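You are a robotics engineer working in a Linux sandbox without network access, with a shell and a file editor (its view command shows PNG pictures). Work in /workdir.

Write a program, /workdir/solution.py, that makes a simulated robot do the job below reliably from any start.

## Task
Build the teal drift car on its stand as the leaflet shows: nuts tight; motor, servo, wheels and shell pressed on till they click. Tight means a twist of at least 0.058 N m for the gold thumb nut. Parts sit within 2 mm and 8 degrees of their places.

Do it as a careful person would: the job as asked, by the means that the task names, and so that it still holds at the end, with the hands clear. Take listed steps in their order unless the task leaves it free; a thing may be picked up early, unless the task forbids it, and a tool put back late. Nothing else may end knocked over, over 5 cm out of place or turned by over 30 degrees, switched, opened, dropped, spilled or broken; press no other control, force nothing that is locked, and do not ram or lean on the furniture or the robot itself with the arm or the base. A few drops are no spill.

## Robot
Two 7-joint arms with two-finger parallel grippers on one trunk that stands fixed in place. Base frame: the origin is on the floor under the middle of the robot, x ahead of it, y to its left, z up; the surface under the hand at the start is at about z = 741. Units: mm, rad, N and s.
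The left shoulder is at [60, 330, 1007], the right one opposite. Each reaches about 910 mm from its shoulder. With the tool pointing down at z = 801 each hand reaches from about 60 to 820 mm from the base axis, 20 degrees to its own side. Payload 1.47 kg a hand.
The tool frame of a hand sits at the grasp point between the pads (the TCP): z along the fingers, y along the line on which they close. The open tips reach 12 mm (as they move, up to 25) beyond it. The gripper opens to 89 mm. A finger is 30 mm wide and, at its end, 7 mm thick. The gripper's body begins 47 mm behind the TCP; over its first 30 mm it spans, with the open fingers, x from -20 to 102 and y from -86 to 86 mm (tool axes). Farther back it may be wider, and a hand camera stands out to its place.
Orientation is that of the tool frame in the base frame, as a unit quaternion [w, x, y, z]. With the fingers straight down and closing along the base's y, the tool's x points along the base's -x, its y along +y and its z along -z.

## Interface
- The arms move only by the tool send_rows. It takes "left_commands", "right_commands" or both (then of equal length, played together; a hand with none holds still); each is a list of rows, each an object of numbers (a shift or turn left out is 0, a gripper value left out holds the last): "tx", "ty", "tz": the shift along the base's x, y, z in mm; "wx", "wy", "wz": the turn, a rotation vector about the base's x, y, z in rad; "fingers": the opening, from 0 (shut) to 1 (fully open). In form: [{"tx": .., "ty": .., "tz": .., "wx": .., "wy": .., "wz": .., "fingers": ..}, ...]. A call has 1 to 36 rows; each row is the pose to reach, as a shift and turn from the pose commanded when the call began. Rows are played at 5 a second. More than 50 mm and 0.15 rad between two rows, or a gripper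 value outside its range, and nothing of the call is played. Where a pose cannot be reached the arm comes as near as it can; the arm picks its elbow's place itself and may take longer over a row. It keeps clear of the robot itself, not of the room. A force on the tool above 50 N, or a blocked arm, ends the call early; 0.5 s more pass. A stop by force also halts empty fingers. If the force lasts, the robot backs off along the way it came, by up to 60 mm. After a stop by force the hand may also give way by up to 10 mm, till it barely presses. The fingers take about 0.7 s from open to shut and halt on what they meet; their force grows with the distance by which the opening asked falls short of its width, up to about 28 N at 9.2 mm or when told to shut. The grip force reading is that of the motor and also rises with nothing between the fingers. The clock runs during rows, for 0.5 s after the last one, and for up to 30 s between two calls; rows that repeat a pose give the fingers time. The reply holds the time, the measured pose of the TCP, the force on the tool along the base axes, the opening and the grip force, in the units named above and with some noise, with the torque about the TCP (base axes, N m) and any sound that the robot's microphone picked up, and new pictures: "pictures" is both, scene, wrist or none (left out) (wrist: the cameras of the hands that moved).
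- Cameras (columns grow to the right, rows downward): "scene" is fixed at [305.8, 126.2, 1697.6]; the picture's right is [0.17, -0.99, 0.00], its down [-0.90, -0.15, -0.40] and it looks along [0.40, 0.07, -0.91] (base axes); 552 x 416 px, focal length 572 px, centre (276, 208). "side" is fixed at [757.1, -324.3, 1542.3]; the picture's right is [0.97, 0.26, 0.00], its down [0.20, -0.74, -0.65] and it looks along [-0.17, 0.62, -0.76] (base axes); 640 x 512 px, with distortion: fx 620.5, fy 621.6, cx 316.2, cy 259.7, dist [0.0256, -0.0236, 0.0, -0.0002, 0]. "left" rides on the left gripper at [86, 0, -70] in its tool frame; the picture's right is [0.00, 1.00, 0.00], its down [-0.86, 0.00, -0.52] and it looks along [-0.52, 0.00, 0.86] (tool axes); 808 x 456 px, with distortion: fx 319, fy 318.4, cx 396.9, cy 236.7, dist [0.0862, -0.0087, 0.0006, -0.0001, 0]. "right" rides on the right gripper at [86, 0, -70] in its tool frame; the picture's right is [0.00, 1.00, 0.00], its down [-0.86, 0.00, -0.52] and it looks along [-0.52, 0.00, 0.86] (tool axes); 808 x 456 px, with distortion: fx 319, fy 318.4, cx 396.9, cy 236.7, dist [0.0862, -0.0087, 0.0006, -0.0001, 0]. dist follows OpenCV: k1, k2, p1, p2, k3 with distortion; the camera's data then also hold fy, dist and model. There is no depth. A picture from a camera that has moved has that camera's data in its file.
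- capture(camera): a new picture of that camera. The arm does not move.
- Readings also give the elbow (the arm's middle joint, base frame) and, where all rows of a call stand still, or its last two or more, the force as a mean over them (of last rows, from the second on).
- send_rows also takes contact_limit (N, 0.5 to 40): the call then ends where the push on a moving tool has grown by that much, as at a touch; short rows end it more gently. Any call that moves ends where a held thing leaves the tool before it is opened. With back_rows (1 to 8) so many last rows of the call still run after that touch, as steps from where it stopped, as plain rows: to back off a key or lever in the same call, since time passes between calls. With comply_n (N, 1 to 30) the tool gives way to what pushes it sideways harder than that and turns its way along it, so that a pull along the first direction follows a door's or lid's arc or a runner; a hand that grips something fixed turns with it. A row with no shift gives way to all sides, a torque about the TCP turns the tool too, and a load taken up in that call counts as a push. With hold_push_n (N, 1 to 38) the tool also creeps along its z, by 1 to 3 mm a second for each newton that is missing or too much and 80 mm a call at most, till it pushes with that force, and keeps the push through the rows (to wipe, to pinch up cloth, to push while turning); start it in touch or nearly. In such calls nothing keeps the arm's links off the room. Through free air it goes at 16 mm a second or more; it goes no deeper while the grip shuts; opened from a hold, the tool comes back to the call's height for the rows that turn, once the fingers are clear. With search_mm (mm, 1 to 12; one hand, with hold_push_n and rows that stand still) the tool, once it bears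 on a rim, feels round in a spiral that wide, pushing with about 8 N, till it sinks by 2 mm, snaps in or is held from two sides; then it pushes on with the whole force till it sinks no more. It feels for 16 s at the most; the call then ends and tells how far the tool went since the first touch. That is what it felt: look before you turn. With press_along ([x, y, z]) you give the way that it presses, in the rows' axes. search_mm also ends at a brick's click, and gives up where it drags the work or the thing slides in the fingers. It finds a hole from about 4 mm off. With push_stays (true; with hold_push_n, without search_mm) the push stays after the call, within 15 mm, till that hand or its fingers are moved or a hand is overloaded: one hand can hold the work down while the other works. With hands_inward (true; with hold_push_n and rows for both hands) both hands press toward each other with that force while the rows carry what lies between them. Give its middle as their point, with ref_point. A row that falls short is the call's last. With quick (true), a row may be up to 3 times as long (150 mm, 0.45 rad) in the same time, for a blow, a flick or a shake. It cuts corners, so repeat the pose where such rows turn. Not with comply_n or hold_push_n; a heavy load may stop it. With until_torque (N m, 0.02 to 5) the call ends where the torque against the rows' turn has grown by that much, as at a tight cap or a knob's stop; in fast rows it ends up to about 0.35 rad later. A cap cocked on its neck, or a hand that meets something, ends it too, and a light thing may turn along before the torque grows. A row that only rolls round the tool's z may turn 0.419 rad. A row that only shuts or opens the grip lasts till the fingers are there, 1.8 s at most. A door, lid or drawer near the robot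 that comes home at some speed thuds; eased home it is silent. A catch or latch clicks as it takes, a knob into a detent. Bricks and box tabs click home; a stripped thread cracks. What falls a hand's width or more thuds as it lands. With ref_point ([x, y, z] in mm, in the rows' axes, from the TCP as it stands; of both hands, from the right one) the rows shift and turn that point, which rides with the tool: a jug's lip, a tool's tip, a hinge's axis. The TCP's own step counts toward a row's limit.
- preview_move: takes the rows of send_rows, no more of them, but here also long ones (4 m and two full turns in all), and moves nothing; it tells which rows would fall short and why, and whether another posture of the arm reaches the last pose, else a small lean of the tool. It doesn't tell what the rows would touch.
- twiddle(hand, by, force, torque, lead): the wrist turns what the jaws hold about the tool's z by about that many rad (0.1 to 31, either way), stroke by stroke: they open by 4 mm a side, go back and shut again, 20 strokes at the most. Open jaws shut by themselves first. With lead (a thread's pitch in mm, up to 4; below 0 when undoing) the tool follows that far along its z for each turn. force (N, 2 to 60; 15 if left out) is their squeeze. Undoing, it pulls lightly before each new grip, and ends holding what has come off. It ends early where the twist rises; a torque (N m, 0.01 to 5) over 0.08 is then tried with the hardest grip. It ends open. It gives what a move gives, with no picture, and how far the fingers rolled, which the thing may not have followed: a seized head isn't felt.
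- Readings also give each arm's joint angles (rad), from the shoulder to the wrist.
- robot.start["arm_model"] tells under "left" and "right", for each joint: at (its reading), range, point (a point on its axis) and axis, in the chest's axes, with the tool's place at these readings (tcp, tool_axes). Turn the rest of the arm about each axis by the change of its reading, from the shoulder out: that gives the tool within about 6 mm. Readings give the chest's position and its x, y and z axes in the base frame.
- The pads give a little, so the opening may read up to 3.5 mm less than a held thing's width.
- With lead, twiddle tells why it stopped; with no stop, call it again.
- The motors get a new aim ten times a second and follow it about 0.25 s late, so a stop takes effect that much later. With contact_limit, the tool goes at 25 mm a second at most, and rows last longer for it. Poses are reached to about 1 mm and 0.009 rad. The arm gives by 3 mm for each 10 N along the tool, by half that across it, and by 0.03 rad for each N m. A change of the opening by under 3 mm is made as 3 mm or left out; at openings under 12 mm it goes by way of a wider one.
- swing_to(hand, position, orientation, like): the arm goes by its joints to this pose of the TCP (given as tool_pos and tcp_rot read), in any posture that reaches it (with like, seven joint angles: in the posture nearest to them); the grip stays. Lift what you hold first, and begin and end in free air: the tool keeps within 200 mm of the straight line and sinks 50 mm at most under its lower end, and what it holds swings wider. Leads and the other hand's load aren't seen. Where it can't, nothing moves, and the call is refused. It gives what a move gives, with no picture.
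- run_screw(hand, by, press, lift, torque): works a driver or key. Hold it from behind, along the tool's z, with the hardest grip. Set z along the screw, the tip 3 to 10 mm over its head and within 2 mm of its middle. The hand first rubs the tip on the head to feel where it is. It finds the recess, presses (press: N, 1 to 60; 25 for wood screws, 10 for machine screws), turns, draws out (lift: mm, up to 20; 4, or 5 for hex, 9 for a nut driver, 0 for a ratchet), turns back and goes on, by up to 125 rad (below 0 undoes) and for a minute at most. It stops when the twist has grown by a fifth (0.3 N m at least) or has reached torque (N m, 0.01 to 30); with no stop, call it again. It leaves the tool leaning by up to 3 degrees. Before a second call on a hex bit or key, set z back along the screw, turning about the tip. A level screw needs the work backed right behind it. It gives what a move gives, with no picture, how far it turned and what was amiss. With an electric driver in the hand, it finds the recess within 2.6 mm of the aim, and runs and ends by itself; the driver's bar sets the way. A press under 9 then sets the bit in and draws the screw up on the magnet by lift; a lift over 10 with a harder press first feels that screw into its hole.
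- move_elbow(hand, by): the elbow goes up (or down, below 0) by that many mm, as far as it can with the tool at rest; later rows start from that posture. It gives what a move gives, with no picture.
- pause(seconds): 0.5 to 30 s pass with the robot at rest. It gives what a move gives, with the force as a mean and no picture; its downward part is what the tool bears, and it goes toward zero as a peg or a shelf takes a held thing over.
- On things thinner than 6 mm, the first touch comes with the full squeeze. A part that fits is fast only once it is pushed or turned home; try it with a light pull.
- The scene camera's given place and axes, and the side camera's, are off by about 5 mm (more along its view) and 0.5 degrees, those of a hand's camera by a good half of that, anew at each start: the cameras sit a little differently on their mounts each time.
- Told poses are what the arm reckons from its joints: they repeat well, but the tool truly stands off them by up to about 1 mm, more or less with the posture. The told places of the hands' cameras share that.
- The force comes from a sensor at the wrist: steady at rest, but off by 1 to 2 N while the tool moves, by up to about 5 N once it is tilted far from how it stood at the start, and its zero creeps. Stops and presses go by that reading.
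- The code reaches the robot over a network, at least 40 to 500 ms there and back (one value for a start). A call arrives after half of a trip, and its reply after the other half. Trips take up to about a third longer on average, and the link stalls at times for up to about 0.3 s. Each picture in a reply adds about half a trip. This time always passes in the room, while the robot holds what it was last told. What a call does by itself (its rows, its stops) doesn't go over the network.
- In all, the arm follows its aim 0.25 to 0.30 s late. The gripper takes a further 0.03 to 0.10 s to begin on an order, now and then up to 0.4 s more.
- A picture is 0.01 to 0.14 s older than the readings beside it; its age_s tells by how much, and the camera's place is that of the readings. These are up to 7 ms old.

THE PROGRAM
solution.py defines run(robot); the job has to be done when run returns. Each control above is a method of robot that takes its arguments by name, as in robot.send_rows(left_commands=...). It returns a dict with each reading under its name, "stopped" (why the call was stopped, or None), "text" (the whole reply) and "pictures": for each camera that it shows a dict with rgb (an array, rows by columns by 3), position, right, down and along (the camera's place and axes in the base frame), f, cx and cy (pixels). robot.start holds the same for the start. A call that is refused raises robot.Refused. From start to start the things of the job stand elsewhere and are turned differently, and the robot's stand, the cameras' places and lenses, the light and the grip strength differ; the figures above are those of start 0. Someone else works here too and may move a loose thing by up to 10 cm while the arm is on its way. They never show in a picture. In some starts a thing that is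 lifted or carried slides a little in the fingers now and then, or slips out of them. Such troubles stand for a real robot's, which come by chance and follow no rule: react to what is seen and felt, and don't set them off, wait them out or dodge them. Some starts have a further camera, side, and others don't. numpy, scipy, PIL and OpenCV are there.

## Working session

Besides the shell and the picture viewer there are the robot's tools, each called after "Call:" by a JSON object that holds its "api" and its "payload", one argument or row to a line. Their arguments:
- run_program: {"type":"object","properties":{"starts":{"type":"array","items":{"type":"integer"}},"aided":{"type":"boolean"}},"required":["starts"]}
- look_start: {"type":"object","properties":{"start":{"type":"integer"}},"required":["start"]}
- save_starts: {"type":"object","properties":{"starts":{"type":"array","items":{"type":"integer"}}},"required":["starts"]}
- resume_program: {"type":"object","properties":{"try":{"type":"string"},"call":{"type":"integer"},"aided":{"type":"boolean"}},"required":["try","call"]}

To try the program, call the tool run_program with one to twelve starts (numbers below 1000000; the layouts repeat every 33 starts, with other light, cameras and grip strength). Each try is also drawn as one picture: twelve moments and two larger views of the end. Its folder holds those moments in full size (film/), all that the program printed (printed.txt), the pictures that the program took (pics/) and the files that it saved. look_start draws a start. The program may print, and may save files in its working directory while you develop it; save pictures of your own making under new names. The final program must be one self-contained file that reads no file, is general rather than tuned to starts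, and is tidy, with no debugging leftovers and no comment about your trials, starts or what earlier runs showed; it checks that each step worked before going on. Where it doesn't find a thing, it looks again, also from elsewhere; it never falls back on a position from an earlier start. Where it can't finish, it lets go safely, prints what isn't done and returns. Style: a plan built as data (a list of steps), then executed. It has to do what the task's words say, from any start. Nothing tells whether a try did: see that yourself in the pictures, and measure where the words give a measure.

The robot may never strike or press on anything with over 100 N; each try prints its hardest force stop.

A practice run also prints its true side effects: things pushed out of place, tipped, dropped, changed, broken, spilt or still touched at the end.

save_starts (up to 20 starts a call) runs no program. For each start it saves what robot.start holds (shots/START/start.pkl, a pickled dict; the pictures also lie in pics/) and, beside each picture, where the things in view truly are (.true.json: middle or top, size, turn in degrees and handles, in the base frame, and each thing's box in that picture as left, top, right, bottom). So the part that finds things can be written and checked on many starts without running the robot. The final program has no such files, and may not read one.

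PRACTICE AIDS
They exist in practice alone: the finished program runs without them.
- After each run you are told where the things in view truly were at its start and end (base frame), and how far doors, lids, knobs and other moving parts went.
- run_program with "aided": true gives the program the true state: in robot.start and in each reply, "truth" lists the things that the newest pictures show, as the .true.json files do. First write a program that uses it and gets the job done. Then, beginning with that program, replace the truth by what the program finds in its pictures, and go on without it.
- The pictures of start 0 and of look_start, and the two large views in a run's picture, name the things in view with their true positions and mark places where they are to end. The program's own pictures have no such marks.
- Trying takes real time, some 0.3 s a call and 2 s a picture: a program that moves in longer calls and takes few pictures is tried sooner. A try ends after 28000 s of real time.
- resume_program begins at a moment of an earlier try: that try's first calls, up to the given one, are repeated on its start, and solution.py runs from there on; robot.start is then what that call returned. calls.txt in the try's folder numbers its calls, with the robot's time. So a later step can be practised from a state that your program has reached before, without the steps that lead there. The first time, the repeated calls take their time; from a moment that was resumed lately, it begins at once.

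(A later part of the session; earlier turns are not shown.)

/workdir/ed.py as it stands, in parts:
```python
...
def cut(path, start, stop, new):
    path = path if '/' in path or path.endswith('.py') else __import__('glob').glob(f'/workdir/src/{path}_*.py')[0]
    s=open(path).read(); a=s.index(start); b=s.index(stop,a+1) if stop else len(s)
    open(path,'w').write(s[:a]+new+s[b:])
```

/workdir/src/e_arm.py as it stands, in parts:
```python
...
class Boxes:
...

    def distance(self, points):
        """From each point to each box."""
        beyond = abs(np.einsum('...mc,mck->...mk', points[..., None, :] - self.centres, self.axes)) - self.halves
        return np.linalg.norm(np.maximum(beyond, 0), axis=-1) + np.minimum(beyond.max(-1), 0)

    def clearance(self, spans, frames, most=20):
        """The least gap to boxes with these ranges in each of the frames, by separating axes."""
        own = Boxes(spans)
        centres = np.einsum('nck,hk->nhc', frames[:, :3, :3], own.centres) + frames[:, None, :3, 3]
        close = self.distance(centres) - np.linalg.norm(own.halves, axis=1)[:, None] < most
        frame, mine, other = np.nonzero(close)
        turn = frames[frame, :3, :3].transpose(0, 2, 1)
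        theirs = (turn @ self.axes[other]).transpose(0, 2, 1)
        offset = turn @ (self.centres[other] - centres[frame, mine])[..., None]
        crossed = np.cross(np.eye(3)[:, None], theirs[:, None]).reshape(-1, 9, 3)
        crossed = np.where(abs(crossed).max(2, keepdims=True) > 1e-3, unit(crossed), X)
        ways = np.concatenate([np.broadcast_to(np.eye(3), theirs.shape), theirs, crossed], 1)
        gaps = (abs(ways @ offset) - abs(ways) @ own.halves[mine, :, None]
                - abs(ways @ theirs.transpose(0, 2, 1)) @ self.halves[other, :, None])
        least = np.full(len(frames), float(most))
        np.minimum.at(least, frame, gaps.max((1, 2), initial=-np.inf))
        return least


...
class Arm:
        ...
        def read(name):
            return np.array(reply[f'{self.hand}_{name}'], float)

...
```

```bash
cd /workdir && cat src/g_find.py dev0.py dev1.py dev2.py build.sh sim.py
```

```text
# ---------------------------------------------------------------- finding things

LEAST_EVIDENCE, GOOD_EVIDENCE = 0.2, 0.35
MIRRORING = {'gold'}
TELLING = 5  # how much more a small piece of another colour counts: it tells which way round a part lies


def sampled(image, pixels):
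    pixels = pixels.astype(np.float32)
    return cv2.remap(image, pixels[..., 0], pixels[..., 1], cv2.INTER_LINEAR)


def find_car(views, around, reach, step):
    """The chassis as a dark cross with two blue blocks on it, within reach of a place."""
    def grid(xs, ys, z):
        return [(x, y, z) for x in xs for y in ys]

    blocks = grid((-50, -41, 42, 50), (-6, 0, 6), 14.9)
    plate = grid((-68, -58, -32, -8, 12, 34, 62), (-10, 10), FLOOR) + grid((-8, 12), (-19, 19), FLOOR)
    beside = grid((-80, 80), (-10, 10), 0) + grid((-62, 66), (-25, 25), 0)
    places = np.array(grid(*[np.arange(-reach, reach, step)] * 2, 0)) + around
    scores = sum(sign * sampled(view.match(colour), view.project(places[:, None] + points)).mean(1) for view in views
                 for sign, colour, points in ((2, 'azure', blocks), (1, 'black', plate), (-1, 'black', beside)))
    return fit_edges(views, CHASSIS.shape, pose(places[scores.argmax()]), (3, 3, 1, 0.5, 0.5, 3))


def fill(image, pixels, value):
    cv2.fillConvexPoly(image, cv2.convexHull(np.round(16 * pixels).astype(np.int32)), value, shift=4)


def outlines(view, shape, frame):
    """Each solid of a shape with its corners in the picture, the farthest first."""
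    corners = apply(frame, shape.corners)
    stops = np.cumsum([solid.ends.size // 3 for solid in shape.solids])[:-1]
    parts = zip(shape.solids, np.split(corners, stops), np.split(view.project(corners), stops))
    return sorted(parts, key=lambda part: -np.linalg.norm(part[1].mean(0) - view.eye))


class Search:
    """Looks for one kind of part by its colours. What known things cover above that level counts for nothing."""

    def __init__(self, kind, views, screens, level):
        self.kind, self.views, self.screens, self.open = kind, views, screens, {}
        self.colours = sorted({solid.colour for solid in kind.shape.solids} & {*PAINTS, 'black'})
        for view in views:
            self.open[view] = np.ones(view.size[::-1], np.float32)
            for screen in view.screens + screens:
                for _, corners, pixels in outlines(view, *screen):
                    if corners[:, 2].max() > level:
                        fill(self.open[view], pixels, 0)

    def evidence(self, view, frame, reach=0):
        """For each shift of up to `reach` px: the pixels for the part less those against it, and how many show."""
        parts = outlines(view, self.kind.shape, frame)
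        pixels = np.vstack([part[2] for part in parts])
        low, high = np.floor(pixels.min(0)).astype(int) - 4, np.ceil(pixels.max(0)).astype(int) + 5
        labels = np.zeros((high - low)[::-1], np.uint8)
        for solid, _, pixels in parts:
            fill(labels, pixels - low, 2 + self.colours.index(solid.colour) if solid.colour in self.colours else 1)
        for patch in self.kind.shape.patches:
            if patch.normal @ (apply(inv(frame), view.eye) - patch.outline[0]) > 0:
                fill(labels, view.project(apply(frame, patch.outline)) - low, 1)
        rim = (cv2.dilate(labels, np.ones((7, 7))) > 0) & (labels == 0)

        def crop(image):
            return cv2.warpAffine(image, np.c_[np.eye(2), reach - low], tuple(high - low + 2 * reach), flags=0)

        def summed(values, mask):
            return cv2.matchTemplate(shown * values, mask.astype(np.float32), cv2.TM_CCORR)

        shown = crop(self.open[view])
        total = 0
        for k, colour in enumerate(self.colours):
            match = crop(view.match(colour))
            weight = 1 if colour in (self.kind.colour, 'black') else TELLING
            total += weight * summed(match if colour in MIRRORING else 1.5 * match - 0.5, labels == 2 + k)
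        return total - summed(crop(view.match(self.kind.colour)), rim), summed(1, labels > 1)

    def score(self, frame):
        """The evidence of all views in square mm, and as a share of what should show."""
        middle, sums = apply(frame, self.kind.middle), np.zeros(2)
        for view in self.views:
            if (abs(view.project(middle) / view.size - 0.5) < 0.52).all():
                sums += np.ravel(self.evidence(view, frame)) / view.scale(middle) ** 2
        return sums[0], sums[0] / (sums[1] + 0.15 * self.kind.area)

    def blobs(self, level):
        """Patches of the part's colour, the largest first: their view and their middle on that level."""
        found = []
        for view in self.views:
            mask = cv2.morphologyEx((view.match(self.kind.colour) * self.open[view] > 0.5).astype(np.uint8),
                                    cv2.MORPH_OPEN, np.ones((2, 2)))
            _, _, stats, centres = cv2.connectedComponentsWithStats(cv2.morphologyEx(mask, cv2.MORPH_CLOSE, np.ones((4, 4))))
            places = view.on_level(centres, level)
            shares = stats[:, 4] / view.scale(places) ** 2 / self.kind.area
            found += [(share, view, place) for share, place in zip(shares[1:], places[1:]) if 0.2 < share < 3]
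        return [blob[1:] for blob in sorted(found, key=lambda blob: -min(blob[0], 1 / blob[0]))]

    def guesses(self, view, frames, count=4):
        """The likeliest of these poses in one view, each moved on its level to where it fits best."""
        found = []
        for frame in frames:
            middle = apply(frame, self.kind.middle)
            reach = int(0.35 * self.kind.size * view.scale(middle))
            _, best, _, at = cv2.minMaxLoc(self.evidence(view, frame, reach)[0])
            found.append((best, shifted(frame, view.on_level(view.project(middle) + at - reach, middle[2])[0] - middle)))
        chosen = []
        for _, frame in sorted(found, key=lambda guess: -guess[0]):
            if len(chosen) < count and all(self.kind.apart(frame, other)[1] > 0.5 for other in chosen):
                chosen.append(frame)
        return chosen


def settle(room, kind, views, frame, screens, far, lying=True):
    """Refines the pose of a thing on the table, up to about `far` mm; over the mat's edge it may lie aslant."""
    middle = apply(frame, kind.middle)
    level = lying and not -kind.size / 2 < room.mat_margin(middle) < 3
    spread = freedoms(frame, (far, far, 0.2, 0.3, 0.3, 3 * far) if level else (far, far, 1, 4, 4, 3 * far))
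    reach = far * max(view.scale(middle) for view in views if view.shows(middle)[0] or view is views[-1])
    return fit_edges(views, kind.shape, frame, spread, screens, np.geomspace(max(reach, 2.5), 1.5, 4))[0]


def evidence(kind, views, frame, screens=()):
    """The share of a part's colours that shows where it would be in that pose."""
    return Search(kind, views, list(screens), apply(frame, kind.middle)[2]).score(frame)[1]


def spokes_side(views, frame, screens):
    """Above zero where the white spokes of a wheel are on the side that its z points to; the other face is dark."""
    rings, total = np.vstack([circle(0 * Z, radius, 2, 24) for radius in (2, 4, 6, 8)]), 0
    for view in views:
        facing = unit(apply(inv(frame), view.eye))[2]
        points = apply(frame, np.c_[rings, np.full(len(rings), 4.25 * np.sign(facing))])
        if abs(facing) > 0.2 and view.shows(points, screens).all():
            total += facing * np.clip(sampled(view.hsv()[2], view.project(points)[None]).mean() - 0.31, -0.12, 0.12)
    return total


def find_in_rack(room, rack, views):
    """The wheels that stand in a rack."""
    screens = room.screens(rack)
    frames = [rack.frame @ pose((x, 0, 16.45), X * np.pi / 2) for x in both(22.1)]
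    frames = [frame for frame in frames if evidence(WHEEL, views, frame, screens) > LEAST_EVIDENCE]
    sides = np.array([spokes_side(views, frame, screens) for frame in frames])
    return [Thing(WHEEL, frame @ (UPRIGHT if side + 0.3 * sides.sum() > 0 else OVER), list(views), rack)
            for frame, side in zip(frames, sides)]


def find_lying(room, kind, views, count, rests):
    """Up to that many things of a kind that lie on the table in one of these ways, the surest first."""
    if count <= 0:
        return []
    screens = room.screens()
    level = room.level + kind.middle[2] - kind.shape.corners[:, 2].min() + max(rest[2, 3] for rest in rests)
    search, found = Search(kind, views, screens, level), []

    def known(place, things):
        return any(np.linalg.norm((place - thing.middle)[:2]) < 0.5 * kind.size for thing in things)

    for view, place in search.blobs(level):
        if not room.holds(place) or known(place, [thing for share, thing in found if share > GOOD_EVIDENCE]):
            continue
        place[2] = room.surface(place)
        options = []
        for rest in rests:
            yaws = np.arange(0, 360 / kind.spins if abs(rest[2, 2]) > 0.9 else 360, 15) * DEG
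            options += search.guesses(view, [laid(kind, rest, place, yaw) for yaw in yaws], 2)
        scored = sorted(((*search.score(frame), frame) for frame in options), key=lambda option: -option[0])
        if scored[0][1] > LEAST_EVIDENCE / 2:
            options = [settle(room, kind, views, frame, screens, 2.5) for _, _, frame in scored[:3]]
            frame = max(options, key=lambda frame: search.score(frame)[0] * (1 + 0.05 * (frame[2, 2] > 0.9)))
            found.append((search.score(frame)[1], Thing(kind, frame, list(views))))
    chosen = []
    for share, thing in sorted(found, key=lambda pair: -pair[0]):
        if share > GOOD_EVIDENCE and not known(thing.middle, chosen):
            chosen.append(thing)
    return chosen[:count]


# ---- development layer
import pickle, time, os, sys, traceback
np.set_printoptions(precision=2, suppress=True, linewidth=220)


CAP = 1500


class Spy:
    def __init__(self, robot):
        self.real, self.log, self.count, self.truth = robot, [], 0, robot.start.get('truth')
        self.start, self.Refused = robot.start, robot.Refused
        self.time, self.last = robot.start['time_s'], robot.start; self.t0 = self.time

    def __getattr__(self, name):
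        def call(**kw):
            if self.time - self.t0 > CAP: raise SystemError('time cap')
            reply = getattr(self.real, name)(**kw)
            self.count += 1
            self.log.append((name, kw, {k: v for k, v in reply.items() if k != 'pictures'}))
            if reply.get('truth'):
                self.truth = reply['truth']
            if 'left_tool_pos' in reply:
                self.last, self.time = reply, reply['time_s']
            if reply.get('heard'): note('   HEARD', reply['heard'])
            return reply
        return call

    def save(self):
        pickle.dump(self.log, open('log.pkl', 'wb'))


def truth_things(T):
    K={'controller':CONTROLLER,'battery':BATTERY,'bumper':BUMPER,'deck':DECK,'motor':MOTOR,'servo':SERVO,'nut':NUT,'rack':RACK,'kit wheel':WHEEL,'shell':SHELL}
    out=[];car=None
    for t in T:
        c=np.array(t['centre'],float); yaw=t['yaw']*DEG; z=t['foot_top_z'][0]
        if 'chassis' in t['name']: car=pose((c[0],c[1],z)); continue
        k=next((v for n,v in K.items() if n in t['name']),None)
        if k is None or k is RACK or 'start' in t['name'] or 'rest' in t['name']: continue
        if k in (DECK,SHELL,RACK): yaw+=np.pi/2
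        f=pose((c[0],c[1],z),Z*yaw)
        if k is MOTOR: f=f@pose((-2.2,0,0))
        if k is WHEEL: f=pose(c,rot(Z*yaw)@rot(-X*np.pi/2))
        out.append(Thing(k,f))
        if k is DECK: out.append(Thing(REST,shifted(f,-11.05*Z)))
    for sg in (1,-1):
        w=[t for t in out if t.kind is WHEEL and t.frame[1,2]*sg>0]
        if len(w)==2: out.append(Thing(RACK,pose((w[0].frame[:3,3]+w[1].frame[:3,3])/2-16*Z,Z*heading(w[0].frame[:3,0]))))
    return car,out


def true_room(s):
    import glob, json
    T=[]
    for f in glob.glob(f'/workdir/shots/{s%33}/pics/*.true.json'):
        for t in json.load(open(f))['things']:
            if not any(u['centre']==t['centre'] for u in T): T.append(t)
    CARS={9:(655,125),17:(655,125),18:(655,175),21:(655,125),22:(655,125),24:(655,125),27:(655,125),31:(655,175)}
    car,th=truth_things(T)
    if car is None: car=pose((*CARS[s%33],797))
    room=Room(car); room.things=th
    return room


def start_number():
    return int(os.getcwd().split('start')[-1].split('_')[0])


def fmt(frame):
    return f'{frame[:3,3]} {rotvec(frame)/DEG}'


def keep(view, tag, **extra):
    keep.n = getattr(keep, 'n', 0) + 1
    pickle.dump(dict(rgb=view.rgb, told=view.told, frame=view.frame, tool=view.tool, focal=view.focal, centre=view.centre, dist=view.dist, tag=tag, **extra), open(f'view{keep.n:03d}.pkl', 'wb'))




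def note(*words):
    text = ' '.join(f'{w:.2f}' if isinstance(w, (float, np.floating)) else str(w) for w in words)
    spy = getattr(note, 'spy', None)
    if spy is None: return
    with open('notes.txt', 'a') as f: f.write(f'[{spy.count} {spy.time:.0f}s] {text}\n')


def note_stock(job, views):
    for v in views: keep(v, 'survey', level=job.room.level, car=job.room.car, width=job.left.width)
    note('stock', ' '.join(f'{t.kind.name[:5]}({t.middle[0]:.0f},{t.middle[1]:.0f},{t.middle[2]:.0f}{"" if t.frame[2,2]>.9 or t.support else " TIPPED"})' for t in job.room.things if not t.seat))


def note_take(job, st):
    g = st.grasp; loc = (st.grip.face.mean(0) - g[:3, 3]) @ g[:3, :3]
    note(f' take {st.thing.kind.name} {st.arm.hand} at {st.thing.middle} cost {st.cost:.1f} axis {st.grip.axis} off {-loc[0]:.0f} depth {tip_depth(st.grip.width)-loc[2]:.1f} tilt {np.degrees(np.arccos(min(1,-st.path[0][2,2]))):.0f} open +{st.opening-st.grip.width:.0f}')


def all_kinds(): return {k.name: k for k in list(globals().values()) if isinstance(k, Kind)}


def checkpoint(job, tag):
    spy = job.robot; th = job.room.things
    st = dict(car=job.room.car, level=job.room.level, fallen=[k.name for k in job.fallen], step=getattr(spy, 'step', 0), model=spy.start['arm_model'], count=spy.count,
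              things=[dict(kind=t.kind.name, frame=t.frame, held=t.held, support=th.index(t.support) if t.support in th else None, grip=next((k for k, g in enumerate(t.kind.grips) if g is t.grip), None),
                           seat=next((k for k, s in enumerate(PLAN) if s.seat is t.seat), None)) for t in th],
              arms={a.hand: dict(mount=a.mount, calibrated=a.calibrated, bias=a.bias, aim=a.aim, opening=a.opening, zero=a.zero, sounds=list(a.sounds), load=th.index(a.load) if a.load else None) for a in job.arms})
    pickle.dump(st, open(f'state_{spy.count:04d}_{tag}.pkl', 'wb'))


def restore(robot, path):
    st = pickle.load(open(path, 'rb'))
    robot.start = dict(robot.start, arm_model=st['model']); robot.count = st['count']
    robot.start['chest position'] = [0, 0, 1007]
    job = Builder(robot); kinds = all_kinds()
    job.room = Room(st['car']); job.room.level = st['level']; job.fallen = {kinds[n] for n in st['fallen']}
    th = job.room.things = [Thing(kinds[d['kind']], d['frame'], held=d['held'], grip=None if d['grip'] is None else kinds[d['kind']].grips[d['grip']], seat=None if d['seat'] is None else PLAN[d['seat']].seat) for d in st['things']]
    for t, d in zip(th, st['things']): t.support = None if d['support'] is None else th[d['support']]
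    for a in job.arms:
        d = st['arms'][a.hand]
        for k, v in d.items(): setattr(a, k, v)
        a.load = None if d['load'] is None else th[d['load']]
        a.note(robot.start)
    return job, st['step']


real_run, real_carry = run, Builder.carry_out


def dev_carry(self, step, *a, **k):
    self.robot.step = next(k for k, s in enumerate(PLAN) if s is step)
    note('==', step.text); checkpoint(self, f'step{self.robot.step}')
    return real_carry(self, step, *a, **k)


Builder.carry_out = dev_carry


def run(robot):
    robot = note.spy = Spy(robot); t0 = time.time()
    try:
        globals().get('experiment', real_run)(robot)
    except Exception:
        traceback.print_exc(file=sys.stdout); note(traceback.format_exc())
    note('END cpu', time.process_time(), 'wall', time.time() - t0)
    robot.save()
#!/bin/bash
# build.sh [dev files...] -> solution.py
cd /workdir; cat src/*.py "$@" > solution.py
exec(open('off.py').read())
def setup(s):
    class R: start=pickle.load(open(f'/workdir/shots/{s}/start.pkl','rb'))
    job=Builder(R); job.room=true_room(s); return job
def describe(take):
    g=take.grasp; grip=take.grip; loc=(grip.face.mean(0)-g[:3,3])@g[:3,:3]
    til=lambda T:np.degrees(np.arccos(min(1,-T[2,2])))
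    return f"{take.arm.hand[0]}{take.cost:.1f}(ax{grip.axis} o{-loc[0]:.0f} d{tip_depth(grip.width)-loc[2]:.1f} t{til(take.path[0]):.0f})"
def play(job,steps=PLAN,verbose=False):
    room=job.room; out=[]
    def take(st):
        job.got=st
        if st.cost>4.3 or verbose: out.append('take '+describe(st))
        return True
    def relocate(t,l):
        out.append(f'{t.thing.middle[:2].round()} reloc {describe(t)} -> {l.frame[:2,3].round()} {l.cost:.1f}'); t.thing.frame=l.frame; t.thing.support=None
    job.take,job.relocate=take,relocate
    for step in steps:
        seat=step.seat; n=len(out); t0=time.time()
        try: job.fetch(seat); th=job.got.thing
        except Trouble as e:
            th=next((t for t in room.things if t.kind is seat.kind and not t.seat),None); out.append(f'**FAIL {e} {th and th.middle.round()}')
        if len(out)>n: out.insert(n,'| '+seat.kind.name[:5]); out.append(f'{time.time()-t0:.0f}s')
        if th: th.frame=room.car@seat.frame; th.seat=seat
    return ' '.join(out)
if __name__=='__main__':
  for s in map(int,sys.argv[1:]):
    t0=time.time(); job=setup(s); print('start',s,job.room.car[:2,3],play(job),f'[{time.time()-t0:.0f}s]',flush=True)
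```

```bash
cd /workdir && sed -n 1,270p src/h_steps.py
```

```text
# ---------------------------------------------------------------- looking round

def sight(eye, target, right):
    """The tool's pose that puts its camera at the eye, looking at the target."""
    along = unit(np.subtract(target, eye))
    right = unit(right - along * (right @ along))
    return pose(eye, np.array([right, np.cross(along, right), along]).T) @ inv(CAMERA)


TABLE_SIGHTS = [sight((-130, 140, 215), (-155, 140, -55), -Y), sight((40, 130, 225), (40, 130, -55), -Y),
                sight((30, -130, 225), (30, -130, -55), -Y), sight((-130, -140, 215), (-155, -140, -55), -Y)]
CAR_SIGHTS = [sight((0, 75, 125), (0, 0, 0), X), sight((0, -75, 125), (0, 0, 0), -X)]
FURTHER_SIGHTS = [sight((-100, -250, 215), (-100, -280, -55), -Y), sight((-230, 0, 200), (-260, 0, -55), -Y),
                  sight((-170, 0, 130), (-60, 0, -55), -Y), sight((90, 220, 200), (170, 260, -55), -Y),
                  sight((110, 0, 190), (130, 0, -55), -Y), sight((40, -170, 200), (160, -240, -55), -Y)]
RIGHT_SIGHTS = [sight((-120, -200, 150), (-120, -200, -55), -Y), sight((-60, -200, 120), (-60, -240, -55), X),
                sight((-60, -270, 120), (-60, -200, -55), -X)]
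STOCK = {SHELL: 1, DECK: 1, RACK: 2, REST: 1, BATTERY: 1, BUMPER: 1, CONTROLLER: 1, SERVO: 1, MOTOR: 1, NUT: 2, WHEEL: 4}


class Scout:
    """Moves the arms through the room, and keeps the room up to date from what they see."""

    def __init__(self, robot):
        self.robot, self.room, self.fallen = robot, None, set()
        self.arms = self.left, self.right = Arm(robot, 'left'), Arm(robot, 'right')

    def travel(self, arm, goal, joints):
        """Swings an arm to a pose; with a load, a short way at a time."""
        for frame, posture in route(arm, self.room, goal, joints):
            places = arm.model.forward(np.linspace(arm.joints, posture, 9))[0][:, :3, 3]
            pieces = int(np.linalg.norm(np.diff(places, axis=0), axis=1).sum() // 70) + 1 if arm.load else 1
            postures = np.linspace(arm.joints, posture, pieces + 1)[1:]
            for piece in zip([*arm.model.forward(postures)[0][:-1], frame], postures):
                arm.swing(*piece)

    def go(self, arm, tool):
        """Takes the tool to a pose, if the arm can be there."""
        costs, postures = arm_costs(arm, self.room, tool[None], tool[None])
        if np.isfinite(costs[0]):
            self.travel(arm, tool, postures[0])
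        return np.isfinite(costs[0])

    def park(self, arm):
        place = (400, -400, 1000) if arm is self.right else (400, self.room.car[1, 3] + 150, 1000)
        if np.linalg.norm(arm.tool[:3, 3] - place) > 10:
            self.go(arm, pose(place, FINGERS_DOWN))

    def look_from(self, arm, sights):
        """Pictures from those of the sights, given from the car, that the arm can take."""
        if not arm.load and arm.opening < WIDEST:
            arm.grip(WIDEST)
        return [arm.look() for tool in sights if self.go(arm, shifted(tool, self.room.car[:3, 3]))]

    def calibrate(self, arm, sights):
        views = self.look_from(arm, sights)
        arm.mount, level, count = calibrate(views, self.room.level)
        if count < 200:
            raise Trouble('the grid of the mat does not show')
        for view in views:
            view.frame = view.told @ arm.mount
        arm.calibrated = True
        note('calibrated', arm.hand, step_between(np.eye(4), arm.mount), level, count, len(views))  # DEV
        return views, level

    def find_stand(self):
        """Finds the chassis, first roughly from the fixed camera, then from close by."""
        scene = View(self.robot.capture(camera='scene')['pictures']['scene'])
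        car, _ = find_car([scene], (660, 150, TABLE_LEVEL + Room.STAND_HEIGHT), 180, 3)
        self.room = Room(pose((*car[:2, 3], TABLE_LEVEL + Room.STAND_HEIGHT)))
        self.park(self.right)
        views, level = self.calibrate(self.left, TABLE_SIGHTS + CAR_SIGHTS)
        car, _ = find_car(views, (*car[:2, 3], level + Room.STAND_HEIGHT), 45, 1)
        car, share = max((fit_edges(views[-2:], CHASSIS.shape, shifted(car, (x, y, 0)), (1, 1, 1, 0.5, 0.5, 1),
                                    reaches=(4, 3, 2, 1.5, 1.2)) for x in (-2.5, 0, 2.5) for y in (-5, -2.5, 0, 2.5, 5)),
                         key=lambda fit: fit[1])
        note('car', fmt(car), share)  # DEV
        if share < 0.5:
            raise Trouble('the chassis is not found')
        self.room.car, self.room.level = car, level
        self.take_stock(views)

    def rests(self, kind):
        return [rest for rest in kind.rests if kind in self.fallen or rest[2, 2] > 0.9]

    def take_stock(self, views=None):
        """Finds all that is not yet on the car. Where something is missing, it looks again from elsewhere."""
        room = self.room
        views = views or self.look_from(self.left, TABLE_SIGHTS + CAR_SIGHTS)
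        for sights in ([], FURTHER_SIGHTS):
            views += self.look_from(self.left, sights)
            room.things = [thing for thing in room.things if thing.seat or thing is self.left.load]
            for kind, count in STOCK.items():
                for thing in find_lying(room, kind, views, count - room.count(kind), self.rests(kind)):
                    room.things.append(thing)
                    if kind is RACK:
                        room.things += find_in_rack(room, thing, views)
                    elif kind is DECK and thing.frame[2, 3] > room.level + 6:
                        thing.support = Thing(REST, shifted(thing.frame, -DECK.rests[1][:3, 3]), list(views))
                        room.things.append(thing.support)
            note_stock(self, views)  # DEV
            if all(room.count(kind) >= count for kind, count in STOCK.items() if kind.grips):
                return

    def shows(self, thing, view):
        note('  shows', evidence(thing.kind, [view], thing.frame, self.room.screens(thing, thing.support)))  # DEV
        return evidence(thing.kind, [view], thing.frame, self.room.screens(thing, thing.support)) > LEAST_EVIDENCE / 2

    def confirm(self, thing, view):
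        """Checks from close by that a thing lies where it was seen, and which way round."""
        room, kind, support = self.room, thing.kind, thing.support
        screens = room.screens(thing, support)
        if not self.shows(thing, view):
            raise Trouble(f'the {kind.name} is not where it was')
        views = thing.views = thing.views + [view]
        if kind is WHEEL and support:
            before = support.frame
            support.frame = settle(room, RACK, support.views + [view], before, room.screens(support), 2)
            for wheel in room.things:
                if wheel.support is support:
                    wheel.frame = support.frame @ inv(before) @ wheel.frame
        else:
            about = pose(thing.middle)
            starts = [thing.frame] + [about @ pose(turn=Z * np.pi) @ inv(about) @ thing.frame] * (kind.spins == 1)
            options = [settle(room, kind, views, frame, screens, 2.5) for frame in starts]
            note('  options', [round(evidence(kind, [view], frame, screens), 2) for frame in options])  # DEV
            thing.frame = max(options, key=lambda frame: evidence(kind, [view], frame, screens))
            if support:
                support.frame = shifted(thing.frame, -DECK.rests[1][:3, 3])
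        if kind is WHEEL and spokes_side(views, thing.frame, screens) < -0.03:
            thing.frame = thing.frame @ OVER

    def refit_car(self, *views):
        """The chassis as it shows in these views; it has some play on its stand."""
        load = self.left.load
        screens = [(thing.kind.shape, thing.frame) for thing in self.room.things if thing.seat]
        screens += [(load.kind.shape, views[0].tool @ load.held)] if load else []
        car, share = fit_edges(views, CHASSIS.shape, self.room.car, (0.5, 0.5, 0.3, 0.2, 0.2, 0.7), screens, (4, 3, 2, 1.5))
        note('  car', step_between(self.room.car, car), share)  # DEV
        return car if share > 0.4 else self.room.car


# ---------------------------------------------------------------- handling parts

IN_HAND = (0.25, 0.5, 2, 0.5, 2.5, 2)
PROBES = [(0, 0), (1.2, 0), (-1.2, 0), (0, 1.2), (0, -1.2), (2.4, 0), (-2.4, 0),
          (1.4, 1.4), (-1.4, -1.4), (1.4, -1.4), (-1.4, 1.4), (0, 0)]


def squared(held, grip):
    """The pose that a thing takes between the pads: in their middle, its faces flat on them."""
    across, middle = held[:3, grip.axis], grip.face.mean(0)
    turn = rot(np.cross(across, Y * np.sign(across[1]))) @ held[:3, :3]
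    return pose(apply(held, middle) * [1, 0, 1] - turn @ middle, turn)


class Handler(Scout):
    """Takes parts, lays them down and brings them to their seats."""

    def refit_load(self, arm):
        """Looks how the load sits in the fingers now."""
        thing, view = arm.load, arm.look()
        start = view.tool @ thing.held
        frame, share = fit_edges([view], thing.kind.shape, start, freedoms(thing.held, IN_HAND))
        note('  held', (inv(view.tool) @ frame)[:3, 3] - thing.held[:3, 3], rotvec(inv(view.tool) @ frame @ inv(thing.held)) * 100, share, evidence(thing.kind, [view], frame), arm.width)  # DEV
        keep(view, 'held', kind=thing.kind.name, at=frame, before=start)  # DEV
        thing.frame = frame
        return view, inv(view.tool) @ frame

    def take(self, stance):
        """Takes a thing where it lies. Returns False where a close look calls for another stance."""
        arm, thing, grip, room = stance.arm, stance.thing, stance.grip, self.room
        note_take(self, stance)  # DEV
        arm.grip(stance.opening)
        self.travel(arm, stance.path[-1], stance.joints)
        thing.frame = stance.frame
        self.confirm(thing, arm.look())
        note('  hover', step_between(stance.frame, thing.frame))  # DEV
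        keep(thing.views[-1], 'hover', kind=thing.kind.name, at=thing.frame)  # DEV
        path = thing.frame @ inv(stance.frame) @ stance.path
        clear = hand_costs(room.obstacles(thing), hand_spans(grip.width, stance.opening), path[None], 0)
        if gap(thing.frame, stance.frame)[1] > 0.2 or not np.isfinite(clear[0]):
            return False
        arm.tare()
        if not arm.move(path[2], path[1], contact_limit=5):
            raise Trouble('the hand met something')
        spread = freedoms(thing.frame, (1, 1, 0.1, 0.1, 0.1, 2))
        view, before = arm.look(), thing.frame
        thing.frame, share = fit_edges([view], thing.kind.shape, thing.frame, spread, room.screens(thing), (3, 2, 1.5))
        note('  near', step_between(before, thing.frame), share)  # DEV
        keep(view, 'near', kind=thing.kind.name, at=thing.frame)  # DEV
        if not self.shows(thing, view):
            raise Trouble(f'the {thing.kind.name} is not where it was')
        path = thing.frame @ inv(stance.frame) @ stance.path
        arm.tare()
        arm.move(path[0], speed=20, contact_limit=4)
        reached = gap(arm.tool, path[0])[0] < 2
        note('  down', step_between(path[0], arm.tool), arm.force, arm.stopped and 'stop')  # DEV
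        if reached:
            arm.grip(grip.width - 10)
        if not reached or not -5 < arm.width - grip.width < 3:
            note('  width', arm.width)  # DEV
            arm.grip(stance.opening)
            arm.move(*path[1:])
            raise Mishap(f'the fingers missed the {thing.kind.name}')
        thing.held, thing.grip = squared(inv(arm.tool) @ thing.frame, grip), grip
        thing.support, thing.views, arm.load = None, [], thing
        arm.move(*path[1:], speed=60)
        return True

    def let_go(self, arm, spare):
        thing, arm.load = arm.load, None
        arm.grip(max(arm.width, thing.grip.width) + spare)
        thing.held = None

    def lay(self, stance):
        """Lays the load down, by touch."""
        arm, thing = stance.arm, stance.arm.load
        self.travel(arm, stance.path[-1], stance.joints)
        _, held = self.refit_load(arm)
        goal = stance.frame @ inv(held)
        arm.tare()
        if arm.move(shifted(goal, 8 * Z), contact_limit=5):
            arm.tare()
            arm.move(shifted(goal, -2 * Z), speed=12, contact_limit=2.5)
        note('  laid', step_between(goal, arm.tool), arm.force, arm.stopped and 'stop')  # DEV
        path = goal @ inv(stance.path[0]) @ stance.path[1:]
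        if arm.tool[2, 3] > goal[2, 3] + 4:
            arm.move(*path)
            raise Trouble('something lies where the part was to be laid')
        thing.frame = shifted(stance.frame, (arm.tool - goal)[:3, 3] * [1, 1, 0])
        self.let_go(arm, 8)
        arm.move(*path, speed=60)

    def put_down(self, arm):
        """Lays the load on the table, whichever way up the grasp allows."""
        thing = arm.load
        for rest in thing.kind.rests:
            lays = lay_stances(arm, self.room, thing, rest, thing.grip, inv(thing.held)[None], np.zeros(1),
                               self.left.model.shoulder)
            if lays and not rest[2, 3]:
                return self.lay(lays[0])
        raise Trouble(f'there is no place to lay the {thing.kind.name}')

    def relocate(self, take, lay):
        if take.arm is self.right:
            self.park(self.left)
            if not self.right.calibrated:
                self.calibrate(self.right, RIGHT_SIGHTS)
        if self.take(take):
            self.lay(lay)
        self.park(self.right)

    def fetch(self, seat):
        """Gets a part for the seat into the left hand. One that lies awkwardly is first laid somewhere better."""
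        room, moved = self.room, False
        for _ in range(6):
            things = [thing for thing in room.things if thing.kind is seat.kind and not thing.seat]
            if not things:
                raise Trouble(f'no {seat.kind.name} is in sight')
            takes = direct_takes(self.left, room, things, seat)
            moves = None
            if not takes or (takes[0].cost > 4.3 and not moved):
                rests = [rest for rest in seat.kind.rests if not rest[2, 3]][:1 if takes else None]
                options = (relocation(self.arms, room, thing, rest) for rest in rests for thing in things)
                moves = next(filter(None, options), None)
            if moves and not (takes and takes[0].cost < moves[0].cost + 1.5):
                note(' relocating to', fmt(moves[1].frame), moves[1].cost, takes[0].cost if takes else None)  # DEV
```

```bash
cd /workdir && sed -n 271,530p src/h_steps.py
```

```text
                self.relocate(*moves)
                moved = True
            elif not takes:
                break
            elif self.take(takes[0]):
                return
        raise Trouble(f'the {seat.kind.name} cannot be taken')

    def feel(self, seat, goal, out):
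        """Moves the load in along the way out till it bears. Returns how far out it still is."""
        arm = self.left

        def depth():
            return (arm.tool - goal)[:3, 3] @ out

        arm.tare()
        if not arm.move(shifted(goal, out * (seat.short or -1)), speed=8, contact_limit=3):
            for _ in range(4):
                if depth() < seat.short + 0.5 or arm.force @ out > 0.7 * seat.push:
                    break
                arm.lean(-out * seat.push, goal)
        note('  felt', (arm.tool - goal)[:3, 3], arm.force, arm.sounds)  # DEV
        return depth()

    def insert(self, seat):
        """Brings the load over its seat by sight and into it by feel. Returns the seat's pose and the tool's there."""
        arm, thing, room = self.left, self.left.load, self.room
        options = seat_stances(arm, room, thing, seat, inv(thing.held)[None], np.zeros(1), thing.grip.width, least=-1)
        if not options:
            self.put_down(arm)
            raise Trouble(f'the {thing.kind.name} sits badly in the fingers')
        stance, way, out = options[0], seat.way(room.car), room.car[:3, :3] @ seat.out
        place = inv(room.car) @ shifted(stance.frame, -out * seat.short)
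        self.travel(arm, stance.path[-1], stance.joints)
        for _ in range(2):
            view, held = self.refit_load(arm)
            frame = self.refit_car(view) @ place
            goal = frame @ inv(held)
            arm.move(shifted(goal, way[1]), speed=40)
        thing.held = held
        checkpoint(self, 'over')  # DEV
        doubt = unit(np.cross(out, np.cross(view.eye - frame[:3, 3], out)))
        depths, arm.sounds = [], []
        for along, across in PROBES:
            aim = shifted(goal, along * doubt + across * np.cross(out, doubt))
            if depths:
                arm.move(shifted(arm.tool, out * (seat.entry + 1.5 - depths[-1])), shifted(aim, way[1]), speed=25)
            depths.append(self.feel(seat, aim, out))
            if min(depths) > seat.entry + 3.5:
                break
            if depths[-1] < seat.caught or depths[-1] < np.median(depths) - 1.6 or arm.clicked:
                return room.car @ place, aim
        arm.move(shifted(arm.tool, out * (seat.entry + 2.5 - depths[-1])), stance.path[-1], speed=40)
        raise Trouble(f'the {thing.kind.name} does not find its seat')

    def inspect(self, thing, proud=0):
        """Checks that a part sits in its seat, or that much above it. One view tells nothing along its line of
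        sight; where it leaves doubt, more are taken."""
        kind, room, views = thing.kind, self.room, [self.left.look()]
        for sights in ([], CAR_SIGHTS):
            views += self.look_from(self.left, sights)
            change = self.refit_car(*views) @ inv(room.car)
            frame = change @ shifted(thing.frame, Z * proud)
            screens = [(shape, change @ at) for shape, at in room.screens(thing)]
            found, share = fit_edges(views, kind.shape, frame, (2, 2, 1.5, 5, 5, 5), screens, (7, 5, 3, 2, 1.5))
            off, ray = apply(found, kind.middle) - apply(frame, kind.middle), unit(views[0].eye - frame[:3, 3])
            distance, angle = np.linalg.norm(off if sights else np.cross(off, ray)), kind.apart(frame, found)[1]
            shown = evidence(kind, views, found, screens)
            note('  inspect', off, round(distance, 2), round(angle / DEG, 1), share, shown)  # DEV
            keep(views[-1], 'inspect', kind=kind.name, at=found, before=frame)  # DEV
            if shown > LEAST_EVIDENCE and distance < (2.5 if sights else 1.5) and angle < (8 if sights else 6) * DEG:
                return
        thing.frame, thing.seat = found, None
        raise Mishap(f'the {kind.name} does not sit right')


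# ---------------------------------------------------------------- making parts fast

TWIST = 0.085
THREAD = 0.7
MOST_TURN = 70


class Builder(Handler):
    """Carries out steps."""

    def push_till_click(self, square, way, most):
        """Pushes harder and harder till it clicks, then eases off."""
        arm = self.left
        for push in range(8, most + 1, 4):
            if arm.clicked:
                break
            arm.lean(way * push, square)
            note('  push', push, (arm.tool - square)[:3, 3], arm.force, arm.sounds)  # DEV
        arm.lean(0 * way, square)
        return arm.clicked

    def push_home(self, step, goal):
        """Clicks a part home while the fingers hold it."""
        way = self.room.car[:3, :3] @ step.seat.out
        if not self.push_till_click(goal, -way, 28):
            self.left.move(*[shifted(goal, by) for by in step.seat.way(self.room.car)], speed=25)
            raise Trouble(f'the {step.seat.kind.name} does not click')

    def press_home(self, step, thing):
        """Clicks a part home under the tips of the shut fingers."""
        arm = self.left
        if arm.clicked:
            return
        yaws, offsets = range(0, 360, 15), np.array([0, -3, 3, -6, 6])
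        poses = np.array([pose(step.point + Z * (tip_depth(0) - 0.5), rot(Z * yaw * DEG) @ FINGERS_DOWN) @ pose(X * offset)
                          for yaw in yaws for offset in offsets])
        options = stances(arm, self.room, thing, thing.frame[None], poses, np.tile(abs(offsets) / 12, len(yaws)),
                          hand_spans(0, 0), np.outer((5, 12, 25), Z))
        if not options:
            raise Trouble(f'the {thing.kind.name} cannot be pressed')
        path = options[0].path
        arm.grip(0)
        self.travel(arm, path[-1], options[0].joints)
        path = self.refit_car(arm.look()) @ inv(self.room.car) @ path
        arm.move(path[1])
        arm.tare()
        arm.move(shifted(path[0], -Z), speed=8, contact_limit=3)
        clicked = self.push_till_click(arm.tool, -Z, 32)
        arm.move(path[2], path[3], speed=40)
        if not clicked:
            raise Trouble(f'the {thing.kind.name} does not click')

    def free_rolls(self, stance, thing, spans):
        """How far the hand may roll either way from a stance."""
        arm, rolls = stance.arm, np.arange(-15, 16) / 10
        tools = np.array([stance.path[0] @ pose(turn=Z * roll) for roll in rolls])
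        wrist = stance.joints[6] + rolls * np.sign(arm.model.axes[6] @ arm.model.tool[:3, 2])
        blocked = ((self.room.obstacles(thing).clearance(spans, tools) < 0.5) | (abs(rolls) > 1.45)
                   | (abs(wrist) > arm.model.limits[6, 1] - 0.15))
        return rolls[blocked & (rolls < 0)].max() + 0.1, rolls[blocked & (rolls > 0)].min() - 0.1

    def screw_down(self, step, thing):
        """Turns a nut, stroke by stroke within the room that the fingers have, till it twice bears the twist."""
        arm, grip, room = self.left, replace(NUT.grips[0], depths=(4.5,)), self.room
        opening = grip.width + 8
        options = [(stance, self.free_rolls(stance, thing, hand_spans(grip.width, opening))) for stance in
                   seat_stances(arm, room, thing, step.seat, *grasps(NUT, grip, (0,), (0,)), grip.width, 2)]
        if not options:
            raise Trouble('the nut cannot be turned')
        stance, (low, high) = max(options, key=lambda option: np.log(np.ptp(option[1]) + 0.01) - 0.2 * option[0].cost)
        arm.grip(opening)
        self.travel(arm, stance.path[-1], stance.joints)
        goal = self.refit_car(arm.look()) @ inv(room.car) @ stance.path[0]
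        note('  rolls', low, high, fmt(stance.grasp))  # DEV
        checkpoint(self, 'screw')  # DEV
        arm.tare()
        if not arm.move(goal, speed=25, contact_limit=5):
            raise Trouble('the hand met something')
        borne = 0
        for _ in range(int(MOST_TURN / max(high - low, 0.3))):
            arm.follow(arm.line(arm.aim, goal @ pose(turn=Z * low), 100, 0.4))
            borne = borne + 1 if arm.twiddle(high - low, TWIST, THREAD) else 0
            note('  stroke', (arm.tool - goal)[:3, 3], self.robot.last['text'].split('fingers rolled')[-1].replace('\n', ' '), arm.sounds)  # DEV
            if borne == 2:
                break
        arm.move(shifted(arm.aim, 35 * Z), speed=40)
        if borne < 2:
            raise Trouble('the nut does not come tight')
        self.inspect(thing)

    def put_on(self, step):
        """Fetches a part, sets it on its seat and lets go of it."""
        arm, seat = self.left, step.seat
        if not arm.load:
            self.fetch(seat)
        thing = arm.load
        frame, goal = self.insert(seat)
        if step.held:
            step.held(self, step, goal)
        else:
            arm.lean(0 * Z, goal)
        self.let_go(arm, 5)
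        thing.seat, thing.frame = seat, frame
        arm.move(shifted(arm.aim, 35 * Z), speed=40)
        self.inspect(thing, step.proud)
        return thing

    def recover(self):
        """Gets the hands clear after some trouble, and finds out where everything is now."""
        for arm in self.arms:
            if arm.tool[2, 3] < self.room.car[2, 3] + 70:
                arm.move(shifted(arm.tool, 30 * Z), speed=40, contact_limit=8)
        if self.right.load:
            self.put_down(self.right)
        self.park(self.right)
        if not self.left.load:
            self.take_stock()

    def carry_out(self, step, attempts=6):
        for attempt in range(attempts):
            try:
                if attempt:
                    self.recover()
                if attempt and attempt % 2 == 0 and self.left.load:
                    self.put_down(self.left)
                thing = next((thing for thing in self.room.things if thing.seat is step.seat), None) or self.put_on(step)
                if step.after:
                    step.after(self, step, thing)
                return True
            except Trouble as trouble:
                print(f'{step.text}: {trouble}')
                if isinstance(trouble, Mishap):
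                    self.fallen.add(step.seat.kind)
                note('TROUBLE', trouble)  # DEV
        return False


# ---------------------------------------------------------------- the plan

@dataclass
class Step:
    """A step of the leaflet: where its part goes, and what makes it fast while `held` or `after` letting go.
    Till then it stands `proud` of its seat; `point` is where to press it."""
    text: str
    seat: Seat
    held: object = None
    after: object = None
    proud: float = 0
    point: tuple = (0, 0, 0)


def across_car(x):
    return pose((x, 0, FLOOR), -Z * np.pi / 2)


PLAN = [
    Step('press the motor in', Seat(MOTOR, across_car(62.47), 3.5, 2.7), after=Builder.press_home, proud=1.4, point=(0, 0, 15.85)),
    Step('press the servo in', Seat(SERVO, across_car(-32.07), 3.5, 2.7), after=Builder.press_home, proud=1.4, point=(2, 0, 14.27)),
    Step('set the speed controller in', Seat(CONTROLLER, across_car(12.9), 3.5, 2)),
    Step('set the battery in', Seat(BATTERY, across_car(-5.6), 3.5, 2)),
    Step('set the bumper on its pins', Seat(BUMPER, across_car(-67.55), 11, 5, push=6)),
    Step('set the top deck on its studs', Seat(DECK, pose((np.mean(STUDS), 0, SHOULDER)), 10, 7.3, short=6, grips=2,
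                                               pitches=range(-35, 36, 5), offsets=range(-8, 9, 2), push=3)),
    *[Step(f'tighten the {end} nut', Seat(NUT, pose((x, 0, 15.2)), 8.2, 6.2, pitches=(0,), offsets=(0,), push=3),
           after=Builder.screw_down, proud=4.1) for end, x in zip(('front', 'rear'), STUDS)],
    *[Step(f'press the {end} {side} wheel on',
           Seat(WHEEL, pose((x, s * 26, AXLE_Z), -s * X * np.pi / 2), 6, 3.4, out=s * Y, pitches=range(-130, 131, 10),
                offsets=(0, -4, 4, -8, 8, -10, 10)), held=Builder.push_home)
      for side, s in (('right', 1), ('left', -1)) for end, x in zip(('front', 'rear'), AXLES)],
    Step('press the shell on', Seat(SHELL, pose((-2.1, 0, 4)), 14, 6, offsets=(0, -8, 8)), held=Builder.push_home)]


def run(robot):
    builder, left_to_do = Builder(robot), list(PLAN)
    builder.find_stand()
    while left_to_do and builder.carry_out(left_to_do[0]):
        left_to_do.pop(0)
    builder.park(builder.left)
    for step in left_to_do:
        print(f'not done: {step.text}')
```

```bash
cd /workdir && cat ed.py off.py && python - <<'E'
exec(open('ed.py').read())
cut('e','    def distance(self, points):','    def clearance(self, spans','''    def distance(self, points):
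        """From each point to each box."""
        x, y, z = (abs(points @ axis.T - (axis * self.centres).sum(1)) - half
                   for axis, half in zip(self.axes.transpose(2, 0, 1), self.halves.T))
        outside = np.sqrt(np.maximum(x, 0) ** 2 + np.maximum(y, 0) ** 2 + np.maximum(z, 0) ** 2)
        return outside + np.minimum(np.maximum(np.maximum(x, y), z), 0)

''')
E
grep -n "def distance" -A12 src/e_arm.py; export OMP_NUM_THREADS=1; python -m cProfile -s tottime sim.py 0 2>&1 | head -30
```

```text
def sub(path, old, new, count=1):
    path = path if '/' in path or path.endswith('.py') else __import__('glob').glob(f'/workdir/src/{path}_*.py')[0]
    s=open(path).read()
    assert s.count(old)>=1, (path, old)
    assert count!=1 or s.count(old)==1, ('ambiguous', path, old)
    open(path,'w').write(s.replace(old,new,count))
def cut(path, start, stop, new):
    path = path if '/' in path or path.endswith('.py') else __import__('glob').glob(f'/workdir/src/{path}_*.py')[0]
    s=open(path).read(); a=s.index(start); b=s.index(stop,a+1) if stop else len(s)
    open(path,'w').write(s[:a]+new+s[b:])
exec(open('dv.py').read())
for _f in ('dev0.py','dev1.py'): exec(open(_f).read())
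exec(open('dev2.py').read().split('real_run, real_carry')[0])
def offline(path):
    d=os.path.dirname(path); n=int(os.path.basename(path).split('_')[1]); L=log(d)
    s=int(d.split('start')[-1])
    first=pickle.load(open(sorted(_g.glob(d+'/state_*'))[0],'rb'))
    off=0 if not os.path.exists(d+'/offset') else int(open(d+'/offset').read())
    last=next(r[2] for r in L[:n-off][::-1] if 'left_tool_pos' in r[2])
    class R: start=last; Refused=KeyError
    return restore(R(),path)
import json
from PIL import Image
def picviews(d,cam='left'):
    V=[]
    for f in sorted(_g.glob(d+f'/pics/*_{cam}.json')):
        j=json.load(open(f)); j['rgb']=np.array(Image.open(f[:-5]+'.png')); v=View(j); v.tool=v.told@inv(CAMERA); v.file=f; V.append(v)
    return V
def fingered(v,w=88.8):
    v.screens=[(Shape([block(*span,'black') for span in hand_spans(w,w)[:10]],spacing=50),v.tool)]; return v
19:    def distance(self, points):
20-        """From each point to each box."""
21-        x, y, z = (abs(points @ axis.T - (axis * self.centres).sum(1)) - half
22-                   for axis, half in zip(self.axes.transpose(2, 0, 1), self.halves.T))
23-        outside = np.sqrt(np.maximum(x, 0) ** 2 + np.maximum(y, 0) ** 2 + np.maximum(z, 0) ** 2)
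24-        return outside + np.minimum(np.maximum(np.maximum(x, y), z), 0)
25-
26-    def clearance(self, spans, frames, most=20):
27-        """The least gap to boxes with these ranges in each of the frames, by separating axes."""
28-        own = Boxes(spans)
29-        centres = np.einsum('nck,hk->nhc', frames[:, :3, :3], own.centres) + frames[:, None, :3, 3]
30-        close = self.distance(centres) - np.linalg.norm(own.halves, axis=1)[:, None] < most
31-        frame, mine, other = np.nonzero(close)
start 0 [656. 175.] | speed [696. 243.] reloc l1.3(ax1 o-0 d2.0 t0) -> [565. -85.] 2.9 1s | batte [754. 169.] reloc l3.4(ax1 o5 d-1.0 t0) -> [430. 200.] 4.9 8s [21s]
         4615901 function calls (4594153 primitive calls) in 21.427 seconds

   Ordered by: internal time

   ncalls  tottime  percall  cumtime  percall filename:lineno(function)
     1601    3.991    0.002   14.866    0.009 e_arm.py:26(clearance)
   104063    3.349    0.000    3.349    0.000 {method 'reduce' of 'numpy.ufunc' objects}
    11460    2.085    0.000    2.400    0.000 e_arm.py:21(<genexpr>)
     2865    1.851    0.001    4.253    0.001 e_arm.py:19(distance)
    13176    1.633    0.000    2.185    0.000 numeric.py:1556(cross)
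    94918    1.009    0.000    1.009    0.000 {built-in method builtins.abs}
     1092    0.996    0.001    4.218    0.004 e_arm.py:125(solve)
     9828    0.523    0.000    0.623    0.000 _linalg.py:1689(svd)
     4911    0.452    0.000    0.452    0.000 {method 'nonzero' of 'numpy.ndarray' objects}
    11468    0.420    0.000    0.453    0.000 e_arm.py:99(links)
    10374    0.314    0.000    1.316    0.000 e_arm.py:107(forward)
     2053    0.292    0.000    1.301    0.001 a_geom.py:74(unit)
      453    0.289    0.001   15.179    0.034 f_plan.py:116(hand_costs)
    16704    0.275    0.000    1.080    0.000 _linalg.py:2623(norm)
     1601    0.211    0.000    0.211    0.000 {built-in method numpy._core._multiarray_umath.c_einsum}
     9833    0.197    0.000    0.394    0.000 numeric.py:2373(isclose)
    79527    0.179    0.000    0.275    0.000 numeric.py:1420(normalize_axis_tuple)
       22    0.179    0.008    0.437    0.020 f_plan.py:95(grasps)
     9828    0.149    0.000    0.250    0.000 _linalg.py:382(solve)
    62061    0.135    0.000    0.187    0.000 _twodim_base_impl.py:176(eye)
    39528    0.130    0.000    0.460    0.000 numeric.py:1482(moveaxis)
    10182    0.127    0.000    0.172    0.000 _index_tricks_impl.py:344(__getitem__)
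       90    0.088    0.001   20.286    0.225 f_plan.py:151(stances)
    57704    0.072    0.000    0.072    0.000 {built-in method numpy.array}
```

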